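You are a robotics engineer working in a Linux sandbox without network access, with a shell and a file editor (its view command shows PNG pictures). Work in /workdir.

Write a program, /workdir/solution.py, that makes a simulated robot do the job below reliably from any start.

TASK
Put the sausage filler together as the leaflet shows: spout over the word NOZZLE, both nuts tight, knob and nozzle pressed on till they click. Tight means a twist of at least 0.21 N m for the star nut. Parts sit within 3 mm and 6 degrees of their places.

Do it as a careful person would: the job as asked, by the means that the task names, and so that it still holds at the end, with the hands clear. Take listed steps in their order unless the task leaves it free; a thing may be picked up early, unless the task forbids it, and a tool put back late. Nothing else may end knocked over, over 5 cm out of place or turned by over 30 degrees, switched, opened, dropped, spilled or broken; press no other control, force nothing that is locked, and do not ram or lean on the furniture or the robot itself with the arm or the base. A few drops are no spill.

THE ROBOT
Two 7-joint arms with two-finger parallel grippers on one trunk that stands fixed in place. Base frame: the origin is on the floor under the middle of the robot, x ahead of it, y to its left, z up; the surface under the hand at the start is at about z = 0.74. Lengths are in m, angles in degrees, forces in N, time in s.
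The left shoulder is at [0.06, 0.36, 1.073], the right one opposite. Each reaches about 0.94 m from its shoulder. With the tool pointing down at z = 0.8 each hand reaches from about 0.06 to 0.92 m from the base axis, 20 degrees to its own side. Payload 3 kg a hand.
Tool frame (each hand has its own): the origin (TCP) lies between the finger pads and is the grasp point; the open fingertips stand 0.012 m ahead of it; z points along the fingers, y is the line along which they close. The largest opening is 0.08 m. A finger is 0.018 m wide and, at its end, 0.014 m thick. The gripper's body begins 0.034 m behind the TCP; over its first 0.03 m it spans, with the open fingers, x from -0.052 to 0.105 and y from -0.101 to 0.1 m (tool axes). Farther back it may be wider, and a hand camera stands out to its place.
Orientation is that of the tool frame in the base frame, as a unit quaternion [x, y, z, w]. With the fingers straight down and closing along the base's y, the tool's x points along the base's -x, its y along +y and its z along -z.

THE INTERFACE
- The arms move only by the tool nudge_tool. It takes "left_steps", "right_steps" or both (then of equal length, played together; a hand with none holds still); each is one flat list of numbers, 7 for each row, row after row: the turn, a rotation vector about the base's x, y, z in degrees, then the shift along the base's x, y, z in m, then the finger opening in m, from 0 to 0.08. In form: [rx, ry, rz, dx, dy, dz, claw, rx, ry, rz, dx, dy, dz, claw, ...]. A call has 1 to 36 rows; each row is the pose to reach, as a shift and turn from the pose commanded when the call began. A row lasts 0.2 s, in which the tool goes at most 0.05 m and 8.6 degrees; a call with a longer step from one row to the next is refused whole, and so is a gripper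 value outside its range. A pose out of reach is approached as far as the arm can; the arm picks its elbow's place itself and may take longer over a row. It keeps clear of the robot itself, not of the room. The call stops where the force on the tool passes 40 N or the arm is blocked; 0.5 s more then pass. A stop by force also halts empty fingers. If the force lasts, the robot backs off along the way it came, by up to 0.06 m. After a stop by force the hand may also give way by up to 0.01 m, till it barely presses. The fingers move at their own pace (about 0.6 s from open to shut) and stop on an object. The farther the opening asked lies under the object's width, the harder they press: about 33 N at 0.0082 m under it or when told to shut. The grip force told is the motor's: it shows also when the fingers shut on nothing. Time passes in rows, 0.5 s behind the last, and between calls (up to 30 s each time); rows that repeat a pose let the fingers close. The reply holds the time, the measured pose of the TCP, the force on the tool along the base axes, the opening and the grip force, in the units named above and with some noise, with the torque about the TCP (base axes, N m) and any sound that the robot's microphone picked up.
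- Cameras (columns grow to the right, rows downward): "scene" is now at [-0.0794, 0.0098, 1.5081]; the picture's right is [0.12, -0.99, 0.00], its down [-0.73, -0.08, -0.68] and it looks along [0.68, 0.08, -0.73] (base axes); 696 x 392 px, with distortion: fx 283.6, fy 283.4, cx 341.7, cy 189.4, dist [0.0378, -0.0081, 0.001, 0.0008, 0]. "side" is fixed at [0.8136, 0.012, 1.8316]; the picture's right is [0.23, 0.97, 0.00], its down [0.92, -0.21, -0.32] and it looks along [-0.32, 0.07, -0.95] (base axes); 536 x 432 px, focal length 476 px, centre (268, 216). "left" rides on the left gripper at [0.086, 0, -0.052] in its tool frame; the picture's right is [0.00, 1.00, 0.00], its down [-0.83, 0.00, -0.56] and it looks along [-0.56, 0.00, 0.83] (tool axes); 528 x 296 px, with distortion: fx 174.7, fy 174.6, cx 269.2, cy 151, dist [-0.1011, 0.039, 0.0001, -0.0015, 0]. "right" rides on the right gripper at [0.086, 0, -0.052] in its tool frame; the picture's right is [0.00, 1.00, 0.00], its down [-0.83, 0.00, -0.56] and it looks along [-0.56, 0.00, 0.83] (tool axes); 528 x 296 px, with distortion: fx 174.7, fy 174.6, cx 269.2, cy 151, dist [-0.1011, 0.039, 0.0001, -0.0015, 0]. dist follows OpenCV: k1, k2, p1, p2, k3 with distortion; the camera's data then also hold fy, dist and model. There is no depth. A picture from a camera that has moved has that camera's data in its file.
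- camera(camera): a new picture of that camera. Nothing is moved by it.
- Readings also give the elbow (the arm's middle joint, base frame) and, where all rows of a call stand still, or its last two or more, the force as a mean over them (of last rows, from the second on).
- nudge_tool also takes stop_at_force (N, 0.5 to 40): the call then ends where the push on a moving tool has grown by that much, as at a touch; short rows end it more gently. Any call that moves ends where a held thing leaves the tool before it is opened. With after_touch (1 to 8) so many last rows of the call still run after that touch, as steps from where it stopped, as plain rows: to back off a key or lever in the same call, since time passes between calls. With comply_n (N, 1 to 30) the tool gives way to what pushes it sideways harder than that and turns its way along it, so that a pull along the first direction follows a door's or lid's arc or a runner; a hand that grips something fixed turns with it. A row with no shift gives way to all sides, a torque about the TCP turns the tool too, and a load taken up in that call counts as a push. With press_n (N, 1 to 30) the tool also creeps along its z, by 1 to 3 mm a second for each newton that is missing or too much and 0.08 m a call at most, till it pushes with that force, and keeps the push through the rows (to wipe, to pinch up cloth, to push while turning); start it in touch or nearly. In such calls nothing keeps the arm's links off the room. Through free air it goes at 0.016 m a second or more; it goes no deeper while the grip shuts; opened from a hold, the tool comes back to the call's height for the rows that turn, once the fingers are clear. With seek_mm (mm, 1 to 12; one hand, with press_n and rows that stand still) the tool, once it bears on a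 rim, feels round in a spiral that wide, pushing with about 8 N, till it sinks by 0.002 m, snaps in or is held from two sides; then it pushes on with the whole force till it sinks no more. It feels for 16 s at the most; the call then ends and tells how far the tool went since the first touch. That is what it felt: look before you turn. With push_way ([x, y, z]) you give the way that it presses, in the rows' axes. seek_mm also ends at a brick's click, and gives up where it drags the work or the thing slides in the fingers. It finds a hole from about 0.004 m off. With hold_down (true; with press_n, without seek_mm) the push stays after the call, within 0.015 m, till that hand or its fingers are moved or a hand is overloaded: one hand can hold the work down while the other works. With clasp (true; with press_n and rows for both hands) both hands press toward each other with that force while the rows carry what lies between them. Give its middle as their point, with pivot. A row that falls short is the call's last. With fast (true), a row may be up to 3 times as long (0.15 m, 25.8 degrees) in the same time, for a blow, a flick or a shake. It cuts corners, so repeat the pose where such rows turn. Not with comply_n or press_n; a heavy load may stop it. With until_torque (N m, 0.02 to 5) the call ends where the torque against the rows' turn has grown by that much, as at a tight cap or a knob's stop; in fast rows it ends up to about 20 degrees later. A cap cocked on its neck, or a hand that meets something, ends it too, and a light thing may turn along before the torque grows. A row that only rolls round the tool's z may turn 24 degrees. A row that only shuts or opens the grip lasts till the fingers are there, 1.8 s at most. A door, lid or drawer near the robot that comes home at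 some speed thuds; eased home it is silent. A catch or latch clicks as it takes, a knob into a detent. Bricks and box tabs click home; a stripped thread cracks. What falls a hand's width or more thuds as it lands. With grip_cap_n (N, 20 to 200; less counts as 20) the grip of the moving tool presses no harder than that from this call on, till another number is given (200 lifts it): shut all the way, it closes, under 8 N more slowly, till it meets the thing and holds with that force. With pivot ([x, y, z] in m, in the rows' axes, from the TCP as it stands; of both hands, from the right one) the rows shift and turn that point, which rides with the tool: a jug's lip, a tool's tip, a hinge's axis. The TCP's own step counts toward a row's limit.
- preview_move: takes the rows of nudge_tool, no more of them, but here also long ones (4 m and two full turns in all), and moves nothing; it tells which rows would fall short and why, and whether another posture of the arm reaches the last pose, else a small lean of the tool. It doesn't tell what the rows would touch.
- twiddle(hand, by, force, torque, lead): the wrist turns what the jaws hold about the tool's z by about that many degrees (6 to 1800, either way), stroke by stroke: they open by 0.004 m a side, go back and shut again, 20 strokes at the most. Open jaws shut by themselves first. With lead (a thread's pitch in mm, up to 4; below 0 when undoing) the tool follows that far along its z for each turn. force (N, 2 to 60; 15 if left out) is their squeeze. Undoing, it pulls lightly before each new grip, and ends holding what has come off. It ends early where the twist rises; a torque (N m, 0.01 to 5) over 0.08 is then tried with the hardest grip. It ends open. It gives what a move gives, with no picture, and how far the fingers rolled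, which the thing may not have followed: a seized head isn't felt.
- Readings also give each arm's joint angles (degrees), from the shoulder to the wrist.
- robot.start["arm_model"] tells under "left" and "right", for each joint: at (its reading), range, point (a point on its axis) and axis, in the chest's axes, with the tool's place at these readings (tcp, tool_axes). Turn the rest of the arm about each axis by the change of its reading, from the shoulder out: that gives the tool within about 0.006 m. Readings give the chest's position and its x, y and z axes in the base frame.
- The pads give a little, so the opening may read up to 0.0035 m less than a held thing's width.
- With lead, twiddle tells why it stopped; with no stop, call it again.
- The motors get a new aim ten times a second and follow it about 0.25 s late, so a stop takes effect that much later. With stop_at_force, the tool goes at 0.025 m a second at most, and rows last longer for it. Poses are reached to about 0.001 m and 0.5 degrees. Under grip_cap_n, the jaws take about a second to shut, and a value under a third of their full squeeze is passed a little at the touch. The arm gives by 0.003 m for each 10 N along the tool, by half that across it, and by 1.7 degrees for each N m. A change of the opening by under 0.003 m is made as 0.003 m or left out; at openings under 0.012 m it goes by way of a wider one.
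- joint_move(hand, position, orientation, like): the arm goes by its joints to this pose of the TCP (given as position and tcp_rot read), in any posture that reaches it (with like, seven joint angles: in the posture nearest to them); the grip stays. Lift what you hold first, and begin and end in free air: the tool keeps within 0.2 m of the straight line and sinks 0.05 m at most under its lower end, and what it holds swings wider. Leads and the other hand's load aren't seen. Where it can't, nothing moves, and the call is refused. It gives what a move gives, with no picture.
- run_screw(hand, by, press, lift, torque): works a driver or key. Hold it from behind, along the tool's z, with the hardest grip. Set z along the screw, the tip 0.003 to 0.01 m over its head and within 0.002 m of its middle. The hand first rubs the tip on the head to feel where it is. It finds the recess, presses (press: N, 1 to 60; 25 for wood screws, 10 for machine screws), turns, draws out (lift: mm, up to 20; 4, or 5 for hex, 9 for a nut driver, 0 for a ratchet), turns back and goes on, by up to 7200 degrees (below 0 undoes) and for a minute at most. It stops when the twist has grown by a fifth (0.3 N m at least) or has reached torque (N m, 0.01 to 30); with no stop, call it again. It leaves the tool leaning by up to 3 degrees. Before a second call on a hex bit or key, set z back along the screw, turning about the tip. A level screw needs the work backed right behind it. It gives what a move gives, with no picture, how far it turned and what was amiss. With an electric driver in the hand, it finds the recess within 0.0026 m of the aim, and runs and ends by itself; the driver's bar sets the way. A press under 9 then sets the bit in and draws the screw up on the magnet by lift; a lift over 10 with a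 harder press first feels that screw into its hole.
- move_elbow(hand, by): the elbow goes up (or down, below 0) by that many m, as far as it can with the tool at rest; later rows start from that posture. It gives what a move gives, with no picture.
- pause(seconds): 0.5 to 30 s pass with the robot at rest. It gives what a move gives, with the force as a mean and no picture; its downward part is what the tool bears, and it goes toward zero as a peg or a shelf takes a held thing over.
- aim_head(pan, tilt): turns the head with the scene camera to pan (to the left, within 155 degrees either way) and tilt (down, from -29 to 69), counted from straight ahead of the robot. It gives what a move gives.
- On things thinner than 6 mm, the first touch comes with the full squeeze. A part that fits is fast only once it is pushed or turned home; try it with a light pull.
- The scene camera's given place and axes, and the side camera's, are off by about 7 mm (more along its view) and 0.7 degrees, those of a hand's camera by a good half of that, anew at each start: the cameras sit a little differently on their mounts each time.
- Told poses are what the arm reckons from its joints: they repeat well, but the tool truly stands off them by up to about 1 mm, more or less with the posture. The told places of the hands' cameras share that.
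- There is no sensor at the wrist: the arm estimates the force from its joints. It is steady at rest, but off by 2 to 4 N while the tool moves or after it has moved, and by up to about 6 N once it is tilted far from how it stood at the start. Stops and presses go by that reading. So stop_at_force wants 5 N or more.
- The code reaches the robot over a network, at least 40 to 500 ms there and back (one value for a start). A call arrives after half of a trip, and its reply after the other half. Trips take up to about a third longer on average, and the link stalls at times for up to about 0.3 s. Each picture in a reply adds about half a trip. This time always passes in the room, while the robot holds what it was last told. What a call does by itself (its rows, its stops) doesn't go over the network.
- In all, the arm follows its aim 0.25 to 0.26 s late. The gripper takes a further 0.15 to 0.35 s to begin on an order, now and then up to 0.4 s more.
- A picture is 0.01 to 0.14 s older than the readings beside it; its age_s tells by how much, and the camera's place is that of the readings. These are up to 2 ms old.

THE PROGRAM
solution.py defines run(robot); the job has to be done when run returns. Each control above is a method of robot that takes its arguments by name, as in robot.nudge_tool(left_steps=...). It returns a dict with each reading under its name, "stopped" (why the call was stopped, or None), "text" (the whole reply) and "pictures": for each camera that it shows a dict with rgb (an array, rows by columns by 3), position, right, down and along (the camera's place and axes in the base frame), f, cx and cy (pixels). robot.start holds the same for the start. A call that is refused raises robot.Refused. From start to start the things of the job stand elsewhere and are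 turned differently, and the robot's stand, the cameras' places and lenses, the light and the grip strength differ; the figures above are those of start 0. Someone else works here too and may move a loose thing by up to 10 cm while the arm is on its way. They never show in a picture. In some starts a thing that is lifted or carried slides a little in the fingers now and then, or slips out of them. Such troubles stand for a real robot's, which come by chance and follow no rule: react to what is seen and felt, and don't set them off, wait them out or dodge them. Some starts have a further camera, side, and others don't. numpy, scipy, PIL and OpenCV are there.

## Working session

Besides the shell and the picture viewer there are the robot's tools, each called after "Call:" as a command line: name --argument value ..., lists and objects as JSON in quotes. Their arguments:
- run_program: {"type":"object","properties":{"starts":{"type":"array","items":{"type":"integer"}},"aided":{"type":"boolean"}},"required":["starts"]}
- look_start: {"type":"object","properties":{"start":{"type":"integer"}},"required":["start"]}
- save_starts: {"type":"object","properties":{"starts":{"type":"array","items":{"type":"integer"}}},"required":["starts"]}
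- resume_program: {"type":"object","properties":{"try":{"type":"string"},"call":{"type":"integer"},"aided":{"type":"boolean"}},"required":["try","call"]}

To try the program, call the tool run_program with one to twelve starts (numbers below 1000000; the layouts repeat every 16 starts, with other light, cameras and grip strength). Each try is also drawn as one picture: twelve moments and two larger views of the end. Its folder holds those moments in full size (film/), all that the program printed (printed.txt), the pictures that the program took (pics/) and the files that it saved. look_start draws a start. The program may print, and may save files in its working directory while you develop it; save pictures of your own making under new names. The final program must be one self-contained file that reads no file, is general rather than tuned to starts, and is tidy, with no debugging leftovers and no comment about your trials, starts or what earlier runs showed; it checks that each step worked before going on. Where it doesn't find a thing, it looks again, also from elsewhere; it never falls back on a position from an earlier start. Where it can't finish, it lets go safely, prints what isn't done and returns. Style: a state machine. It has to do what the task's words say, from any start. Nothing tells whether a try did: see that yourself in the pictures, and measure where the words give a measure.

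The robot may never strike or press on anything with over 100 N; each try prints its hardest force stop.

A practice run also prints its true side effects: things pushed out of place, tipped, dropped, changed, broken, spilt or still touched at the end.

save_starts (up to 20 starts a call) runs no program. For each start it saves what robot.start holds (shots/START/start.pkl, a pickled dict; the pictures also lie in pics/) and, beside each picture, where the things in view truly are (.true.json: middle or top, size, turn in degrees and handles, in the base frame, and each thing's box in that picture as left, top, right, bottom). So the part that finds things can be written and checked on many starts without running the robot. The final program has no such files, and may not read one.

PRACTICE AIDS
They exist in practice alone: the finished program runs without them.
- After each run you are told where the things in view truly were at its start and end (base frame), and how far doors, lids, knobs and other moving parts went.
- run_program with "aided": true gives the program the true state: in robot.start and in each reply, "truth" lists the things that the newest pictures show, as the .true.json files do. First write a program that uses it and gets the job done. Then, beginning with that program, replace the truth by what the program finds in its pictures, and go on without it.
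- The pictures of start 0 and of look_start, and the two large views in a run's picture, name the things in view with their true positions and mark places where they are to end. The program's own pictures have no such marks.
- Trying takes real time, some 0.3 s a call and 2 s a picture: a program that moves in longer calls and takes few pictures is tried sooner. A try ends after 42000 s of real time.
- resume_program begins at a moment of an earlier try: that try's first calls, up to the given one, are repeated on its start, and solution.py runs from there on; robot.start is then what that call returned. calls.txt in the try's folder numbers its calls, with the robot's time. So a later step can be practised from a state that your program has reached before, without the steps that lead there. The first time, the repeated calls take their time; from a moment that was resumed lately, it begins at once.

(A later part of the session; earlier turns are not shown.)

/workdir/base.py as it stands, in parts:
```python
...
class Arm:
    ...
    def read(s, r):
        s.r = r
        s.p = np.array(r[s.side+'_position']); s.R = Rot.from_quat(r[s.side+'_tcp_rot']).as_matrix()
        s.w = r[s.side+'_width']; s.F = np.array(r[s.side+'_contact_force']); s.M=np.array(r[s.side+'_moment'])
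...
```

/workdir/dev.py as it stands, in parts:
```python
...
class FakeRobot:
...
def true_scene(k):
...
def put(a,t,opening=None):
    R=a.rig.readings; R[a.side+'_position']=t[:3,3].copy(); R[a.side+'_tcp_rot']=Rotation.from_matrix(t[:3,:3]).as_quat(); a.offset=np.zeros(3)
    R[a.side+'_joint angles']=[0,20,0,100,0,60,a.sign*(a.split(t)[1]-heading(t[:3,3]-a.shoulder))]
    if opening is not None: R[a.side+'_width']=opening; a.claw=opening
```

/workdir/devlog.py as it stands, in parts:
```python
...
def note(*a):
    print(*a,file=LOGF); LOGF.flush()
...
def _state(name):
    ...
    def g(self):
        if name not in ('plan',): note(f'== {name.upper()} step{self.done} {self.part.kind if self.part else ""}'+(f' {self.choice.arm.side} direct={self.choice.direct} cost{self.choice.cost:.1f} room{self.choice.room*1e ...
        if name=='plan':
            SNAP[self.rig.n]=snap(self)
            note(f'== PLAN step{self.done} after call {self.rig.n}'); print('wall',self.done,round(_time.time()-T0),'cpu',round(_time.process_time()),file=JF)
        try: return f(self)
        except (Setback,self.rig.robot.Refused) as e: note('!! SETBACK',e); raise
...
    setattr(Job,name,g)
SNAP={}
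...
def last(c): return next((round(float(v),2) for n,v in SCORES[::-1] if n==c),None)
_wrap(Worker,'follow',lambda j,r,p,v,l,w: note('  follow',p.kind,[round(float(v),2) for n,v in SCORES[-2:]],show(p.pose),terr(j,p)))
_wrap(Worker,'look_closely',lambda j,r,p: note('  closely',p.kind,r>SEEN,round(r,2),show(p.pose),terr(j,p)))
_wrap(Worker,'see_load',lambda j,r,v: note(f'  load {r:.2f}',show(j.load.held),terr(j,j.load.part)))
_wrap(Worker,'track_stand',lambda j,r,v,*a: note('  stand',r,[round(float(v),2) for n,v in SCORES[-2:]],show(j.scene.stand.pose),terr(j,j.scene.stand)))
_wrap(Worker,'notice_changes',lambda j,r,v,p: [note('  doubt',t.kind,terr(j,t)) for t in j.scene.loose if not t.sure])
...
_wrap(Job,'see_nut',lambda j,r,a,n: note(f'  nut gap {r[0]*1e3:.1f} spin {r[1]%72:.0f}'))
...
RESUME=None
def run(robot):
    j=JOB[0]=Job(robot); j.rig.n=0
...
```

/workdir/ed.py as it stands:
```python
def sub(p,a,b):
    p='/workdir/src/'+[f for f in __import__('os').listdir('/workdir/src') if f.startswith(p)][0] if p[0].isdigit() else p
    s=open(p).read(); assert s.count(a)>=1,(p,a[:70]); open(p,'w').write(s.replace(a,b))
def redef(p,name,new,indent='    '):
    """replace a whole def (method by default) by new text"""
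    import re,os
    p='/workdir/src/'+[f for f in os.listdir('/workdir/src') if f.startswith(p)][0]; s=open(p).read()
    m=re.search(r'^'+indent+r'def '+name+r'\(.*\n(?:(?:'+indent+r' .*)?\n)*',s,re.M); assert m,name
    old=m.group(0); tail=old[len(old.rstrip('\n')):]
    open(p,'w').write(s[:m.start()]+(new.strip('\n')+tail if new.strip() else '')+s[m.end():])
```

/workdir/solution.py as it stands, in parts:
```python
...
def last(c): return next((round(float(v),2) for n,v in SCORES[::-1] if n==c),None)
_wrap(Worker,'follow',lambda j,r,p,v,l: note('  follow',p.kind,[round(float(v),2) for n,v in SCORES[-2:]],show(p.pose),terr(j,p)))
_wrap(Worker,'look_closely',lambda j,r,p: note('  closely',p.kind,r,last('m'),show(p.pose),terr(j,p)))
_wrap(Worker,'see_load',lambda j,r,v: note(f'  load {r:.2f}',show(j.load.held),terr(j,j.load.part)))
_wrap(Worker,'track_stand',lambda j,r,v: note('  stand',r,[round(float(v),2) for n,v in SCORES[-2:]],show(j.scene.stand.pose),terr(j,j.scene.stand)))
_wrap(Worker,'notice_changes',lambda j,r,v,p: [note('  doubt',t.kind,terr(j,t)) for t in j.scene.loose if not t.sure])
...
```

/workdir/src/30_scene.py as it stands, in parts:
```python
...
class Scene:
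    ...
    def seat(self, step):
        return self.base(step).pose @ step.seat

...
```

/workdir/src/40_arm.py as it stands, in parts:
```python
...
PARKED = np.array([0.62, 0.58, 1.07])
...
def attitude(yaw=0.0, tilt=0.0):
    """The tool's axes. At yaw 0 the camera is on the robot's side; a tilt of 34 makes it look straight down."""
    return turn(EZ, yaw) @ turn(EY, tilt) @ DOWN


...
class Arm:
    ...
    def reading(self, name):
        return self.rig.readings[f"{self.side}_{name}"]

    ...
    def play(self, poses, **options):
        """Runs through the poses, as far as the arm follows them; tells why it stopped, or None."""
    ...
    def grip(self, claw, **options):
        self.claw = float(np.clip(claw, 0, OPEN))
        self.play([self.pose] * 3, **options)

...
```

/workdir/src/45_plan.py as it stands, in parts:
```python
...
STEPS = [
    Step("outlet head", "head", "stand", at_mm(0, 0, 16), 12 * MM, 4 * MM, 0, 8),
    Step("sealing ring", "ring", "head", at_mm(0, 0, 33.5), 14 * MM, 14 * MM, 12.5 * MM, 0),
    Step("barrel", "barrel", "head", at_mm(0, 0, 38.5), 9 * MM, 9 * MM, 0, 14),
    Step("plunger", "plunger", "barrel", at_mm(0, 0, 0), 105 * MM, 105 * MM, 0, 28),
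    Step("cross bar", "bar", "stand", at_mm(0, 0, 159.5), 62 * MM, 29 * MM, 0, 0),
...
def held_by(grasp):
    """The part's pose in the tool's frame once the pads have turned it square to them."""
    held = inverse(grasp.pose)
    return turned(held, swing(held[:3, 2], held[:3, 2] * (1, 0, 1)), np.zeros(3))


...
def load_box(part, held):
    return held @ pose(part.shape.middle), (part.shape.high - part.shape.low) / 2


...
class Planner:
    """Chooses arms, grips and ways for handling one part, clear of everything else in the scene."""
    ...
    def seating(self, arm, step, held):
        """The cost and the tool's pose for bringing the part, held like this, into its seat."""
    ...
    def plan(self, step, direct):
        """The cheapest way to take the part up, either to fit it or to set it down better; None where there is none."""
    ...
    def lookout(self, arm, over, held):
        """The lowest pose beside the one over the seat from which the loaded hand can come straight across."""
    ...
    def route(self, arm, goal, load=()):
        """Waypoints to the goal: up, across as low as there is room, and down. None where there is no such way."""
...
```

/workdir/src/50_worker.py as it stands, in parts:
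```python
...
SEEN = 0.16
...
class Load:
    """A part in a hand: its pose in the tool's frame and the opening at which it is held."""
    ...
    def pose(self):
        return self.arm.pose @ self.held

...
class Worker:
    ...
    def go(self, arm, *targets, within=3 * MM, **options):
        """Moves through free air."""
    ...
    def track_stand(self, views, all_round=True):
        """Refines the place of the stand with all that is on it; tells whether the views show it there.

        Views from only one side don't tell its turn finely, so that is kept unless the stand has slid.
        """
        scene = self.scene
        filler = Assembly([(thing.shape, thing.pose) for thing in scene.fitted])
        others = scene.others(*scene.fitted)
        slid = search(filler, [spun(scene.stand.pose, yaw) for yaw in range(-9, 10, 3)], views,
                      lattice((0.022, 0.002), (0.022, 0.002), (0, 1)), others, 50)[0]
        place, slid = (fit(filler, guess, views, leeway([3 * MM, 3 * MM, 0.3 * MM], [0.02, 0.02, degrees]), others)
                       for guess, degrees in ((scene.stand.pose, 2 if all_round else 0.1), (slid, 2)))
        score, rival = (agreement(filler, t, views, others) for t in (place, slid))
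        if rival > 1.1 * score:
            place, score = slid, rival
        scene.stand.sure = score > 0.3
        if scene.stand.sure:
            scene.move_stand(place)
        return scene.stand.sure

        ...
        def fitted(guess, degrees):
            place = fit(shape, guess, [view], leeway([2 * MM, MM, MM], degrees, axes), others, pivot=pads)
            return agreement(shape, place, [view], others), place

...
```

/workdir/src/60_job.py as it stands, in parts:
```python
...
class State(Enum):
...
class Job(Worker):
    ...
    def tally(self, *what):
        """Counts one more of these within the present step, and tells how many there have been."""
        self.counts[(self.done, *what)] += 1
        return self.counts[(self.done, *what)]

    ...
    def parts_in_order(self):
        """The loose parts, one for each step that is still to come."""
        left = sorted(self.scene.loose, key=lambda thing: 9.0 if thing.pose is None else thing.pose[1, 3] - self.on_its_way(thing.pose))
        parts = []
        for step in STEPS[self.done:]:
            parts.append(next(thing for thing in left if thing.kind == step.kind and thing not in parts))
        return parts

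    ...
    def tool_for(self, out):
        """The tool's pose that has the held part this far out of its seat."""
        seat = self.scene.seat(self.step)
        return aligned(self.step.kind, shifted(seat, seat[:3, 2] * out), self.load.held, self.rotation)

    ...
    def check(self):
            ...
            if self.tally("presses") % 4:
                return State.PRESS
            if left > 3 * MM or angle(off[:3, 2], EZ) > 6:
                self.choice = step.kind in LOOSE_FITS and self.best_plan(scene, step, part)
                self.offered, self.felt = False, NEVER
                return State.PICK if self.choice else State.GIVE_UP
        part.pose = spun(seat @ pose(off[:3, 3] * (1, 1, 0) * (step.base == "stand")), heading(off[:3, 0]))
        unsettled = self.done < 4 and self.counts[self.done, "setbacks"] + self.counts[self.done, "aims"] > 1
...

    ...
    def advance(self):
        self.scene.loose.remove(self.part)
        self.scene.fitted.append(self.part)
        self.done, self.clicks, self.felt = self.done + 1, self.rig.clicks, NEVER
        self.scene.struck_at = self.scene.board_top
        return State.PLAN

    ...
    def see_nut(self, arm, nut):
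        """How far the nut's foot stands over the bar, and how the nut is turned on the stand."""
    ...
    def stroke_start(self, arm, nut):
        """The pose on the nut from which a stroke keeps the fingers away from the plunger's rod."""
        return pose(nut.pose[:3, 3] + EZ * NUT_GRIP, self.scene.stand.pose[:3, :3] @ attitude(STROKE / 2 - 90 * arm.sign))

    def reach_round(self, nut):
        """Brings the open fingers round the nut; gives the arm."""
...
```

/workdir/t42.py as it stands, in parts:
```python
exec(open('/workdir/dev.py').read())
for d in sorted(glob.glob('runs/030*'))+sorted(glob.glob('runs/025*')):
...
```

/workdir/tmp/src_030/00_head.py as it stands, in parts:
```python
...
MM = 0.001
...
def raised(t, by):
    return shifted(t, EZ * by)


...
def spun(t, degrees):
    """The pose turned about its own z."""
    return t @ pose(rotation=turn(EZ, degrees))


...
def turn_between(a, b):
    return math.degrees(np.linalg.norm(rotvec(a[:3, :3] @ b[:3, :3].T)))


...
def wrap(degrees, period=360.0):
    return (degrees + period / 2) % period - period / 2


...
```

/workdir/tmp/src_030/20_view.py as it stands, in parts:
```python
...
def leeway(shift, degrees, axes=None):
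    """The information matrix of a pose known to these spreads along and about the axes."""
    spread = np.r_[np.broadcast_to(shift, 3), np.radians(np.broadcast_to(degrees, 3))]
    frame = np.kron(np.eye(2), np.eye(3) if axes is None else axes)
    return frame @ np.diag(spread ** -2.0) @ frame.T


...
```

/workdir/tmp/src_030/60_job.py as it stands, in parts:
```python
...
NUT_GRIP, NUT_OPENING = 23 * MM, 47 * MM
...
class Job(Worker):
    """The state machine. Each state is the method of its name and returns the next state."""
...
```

```bash
cd /workdir && export OMP_NUM_THREADS=1 && python3 - <<'E'
from ed import *
sub('50',"leeway([3 * MM, 3 * MM, 0.1 * MM], [0.02, 0.02, degrees])","leeway([3 * MM, 3 * MM, 0.3 * MM], [0.02, 0.02, degrees])")
sub('60','''        return State.PINCH if step.kind == "head" or unsettled else self.advance()''','''        return State.PINCH if step.kind == "head" or unsettled and self.tally("pinches") <= 2 else self.advance()''')
d='/workdir/devlog.py'
sub(d,"lambda j,r,p,v,l: note('  follow'","lambda j,r,p,v,l,w: note('  follow'")
sub(d,"note('  closely',p.kind,r,last('m'),","note('  closely',p.kind,r>SEEN,round(r,2),")
sub(d,"lambda j,r,v: note('  stand'","lambda j,r,v,*a: note('  stand'")
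sub(d,"        except (Setback,self.rig.robot.Refused) as e: note('!! SETBACK',e); raise\n","        except (Setback,self.rig.robot.Refused) as e: note('!! SETBACK',e); raise\n        except Exception: note(traceback.format_exc()); raise\n")
sub(d,"RESUME=None\n",'''def prove(j,nut):
    arm=j.reach_round(nut); s0=j.see_nut(arm,nut)[1]; start=j.stroke_start(arm,nut)
    j.go(arm,start,within=0.5*MM,claw=NUT_OPENING); m=[arm.reading('moment')[2]]
    arm.grip(0.0); m.append(arm.reading('moment')[2]); start=arm.pose; a=[]
    for k in range(1,9):
        arm.play([spun(start,1.2*k)]*3); m.append(arm.reading('moment')[2]); a.append(round(turn_between(arm.pose,start),1))
        if abs(m[-1]-m[1])>0.5: break
    arm.grip(NUT_OPENING); m.append(arm.reading('moment')[2])
    note('PROVE',m,a,'turned',round(wrap(j.see_nut(arm,nut)[1]-s0,72),1))
    j.go(arm,raised(arm.pose,0.04),step=0.015)
_adv=Job.advance
def _advance(j):
    if j.done==7:
        for nut in [t for t in j.scene.fitted if t.kind=='nut']+[j.part]: prove(j,nut)
    return _adv(j)
Job.advance=_advance
RESUME=None
''')
E
cat > t44.py <<'E'
# lookout + loaded routes on true scenes
exec(open('/workdir/dev.py').read())
for k in map(int,sys.argv[1:]):
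    sc,rig=true_scene(k); j=Job(FakeRobot(k)); j.scene=sc
    for a in j.arms: put(a,pose(PARKED*(1,a.sign,1),attitude()),0.08)
    out=[]
    for n,step in enumerate(STEPS[:9]):
        j.done=n; part=j.parts_in_order()[0]; pl=Planner(sc,j.arms,part); plan=pl.plan(step,True)
        if plan:
            t=time.time(); arm=plan.arm; held=held_by(plan.grasp); put(arm,raised(part.pose@plan.grasp.pose,0.04),plan.grasp.width); arm.claw=0
            j.load=Load(arm,part,held); pl=Planner(sc,j.arms,part); j.rotation=pl.seating(arm,step,held)[1][:3,:3]
            over=j.tool_for(step.clear+0.015); w=pl.lookout(arm,over,held); r=pl.route(arm,w,[load_box(part,held)])
            out.append(f"{step.kind}/{arm.side[0]} {np.round((w[:3,3]-over[:3,3])*1e3).astype(int)} "+('NOROUTE' if r is None else str([int(((x@held)[2,3]-sc.board_top)*1e3) for x in r]))+f" {time.time()-t:.1f}s")
            put(arm,pose(PARKED*(1,arm.sign,1),attitude()),0.08); part.held=False; j.load=None
        part.pose=sc.seat(step); sc.loose.remove(part); sc.fitted.append(part)
    print(k,'\n   '.join(out),flush=True)
E
python3 t44.py 0 2 3 10
```

```text
0 head/l [-60   0  15] [40, 210, 225, 225, 59] 0.2s
   ring/l [-60   0  60] [48, 165, 180, 180, 139] 0.4s
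   barrel/l [52 30  0] [40, 210, 225, 225, 79] 0.3s
   plunger/l [52 30  0] [40, 224, 224, 175] 0.3s
   bar/r [60  0  0] [54, 195, 210, 240, 240, 237] 0.6s
   bush/l [-52 -30   0] [135, 165, 237, 237] 0.6s
   nut/r [ 52 -30   0] [135, 195, 204, 204] 0.5s
   nut/r [-58  16   0] [120, 165, 195, 204, 204] 0.7s
   knob/r [ 52 -30   0] [40, 210, 225, 240, 240, 237] 0.6s
2 head/l [-60   0  15] [40, 210, 225, 225, 59] 0.2s
   ring/l [-60   0  60] [47, 165, 195, 195, 139] 0.4s
   barrel/l [ 52  30 120] [44, 225, 225, 199] 0.5s
   plunger/l [52 30  0] [40, 209, 224, 224, 175] 0.4s
   bar/r [60  0  0] [60, 195, 210, 240, 240, 237] 0.6s
   nut/r [ 52 -30   0] [40, 195, 204, 204] 0.4s
   nut/r [-52  30   0] [45, 150, 195, 204, 204] 0.7s
   knob/r [ 52 -30   0] [90, 150, 210, 225, 240, 240, 237] 0.7s
3 head/l [-60   0  15] [40, 210, 225, 225, 59] 0.2s
   ring/l [-60   0  60] [48, 180, 180, 139] 0.4s
   barrel/l [-52 -30 120] [40, 225, 225, 210, 199] 0.5s
   plunger/l [52 30  0] [40, 209, 224, 224, 175] 0.3s
   bar/r [-60   0   0] [54, 225, 255, 255, 240, 237] 0.6s
   bush/r [-52  30   0] [40, 210, 237, 237] 0.5s
   nut/r [ 43 -42   0] [40, 60, 195, 204, 204] 0.4s
   nut/l [-52 -30   0] [45, 150, 195, 204, 204] 0.6s
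   knob/r [ 52 -30   0] [40, 225, 240, 240, 237] 0.7s
10 head/l [-60   0  15] [40, 105, 210, 225, 225, 58] 0.2s
   ring/l [-60   0  60] [75, 195, 195, 180, 139] 0.5s
   barrel/l [52 30  0] [40, 210, 225, 225, 79] 0.3s
   plunger/l [-52 -30  30] [40, 179, 194, 205, 205] 0.4s
   bar/r [60  0  0] [54, 195, 210, 240, 240, 237] 0.5s
   bush/l [-52 -30   0] [120, 195, 210, 237, 237] 0.7s
   nut/r [-58  16   0] [60, 195, 204, 204] 0.5s
   knob/r [-58  16   0] [40, 210, 240, 240, 237] 0.6s
```

```bash
cd /workdir; ls; wc -l src/*.py devlog.py; cat build.sh
```

```text
base.py
build.sh
cal0.py
dev.py
devlog.py
ed.py
exp
lg.sh
mont.py
pics
runs
see.py
shots
sm.py
solution.py
src
start0
t1.py
t10.py
t11.py
t12.py
t13.py
t14.py
t15.py
t16.py
t17.py
t18.py
t19.py
t2.py
t20.py
t21.py
t22.py
t23.py
t24.py
t25.py
t26.py
t27.py
t28.py
t3.py
t30.py
t31.py
t32.py
t33.py
t34.py
t35.py
t36.py
t37.py
t38.py
t39.py
t3b.py
t4.py
t40.py
t41.py
t42.py
t43.py
t44.py
t5.py
t6.py
t7.py
t8.py
t9.py
tmp
up.py
   109 src/00_head.py
   169 src/10_shapes.py
    58 src/15_parts.py
   206 src/20_view.py
   143 src/25_calib.py
   162 src/30_scene.py
   231 src/35_find.py
   211 src/40_arm.py
   345 src/45_plan.py
   344 src/50_worker.py
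   671 src/60_job.py
   110 devlog.py
  2759 total
#!/bin/bash
# build.sh [run_folder:call[:stop_step] ...] : library + logging (+ resume states) -> solution.py
cd /workdir; cat src/[0-9]*.py devlog.py > solution.py
if [ -n "$1" ]; then python3 - "$@" >> solution.py <<'P'
import pickle,sys,glob,numpy as np
def c(x):
    if isinstance(x,np.ndarray): return x.tolist()
    if isinstance(x,(list,tuple)): return [c(y) for y in x]
    if isinstance(x,dict): return {k:c(v) for k,v in x.items()}
    return x.item() if isinstance(x,np.generic) else x
out=[]
for a in sys.argv[1:]:
    a=a.split(':'); d=glob.glob(f'/workdir/runs/{a[0]}')[0]
    S=pickle.load(open(d+'/snap.pkl','rb'))[int(a[1])]
    S['time']=[float(l.split()[1]) for l in open(d+'/calls.txt') if l.split()[0]==a[1]][0]; S['stop']=int(a[2]) if a[2:] else 0
    out.append(c(S))
print('RESUME=',out)
P
fi
python3 -c "import ast;ast.parse(open('solution.py').read())"
```

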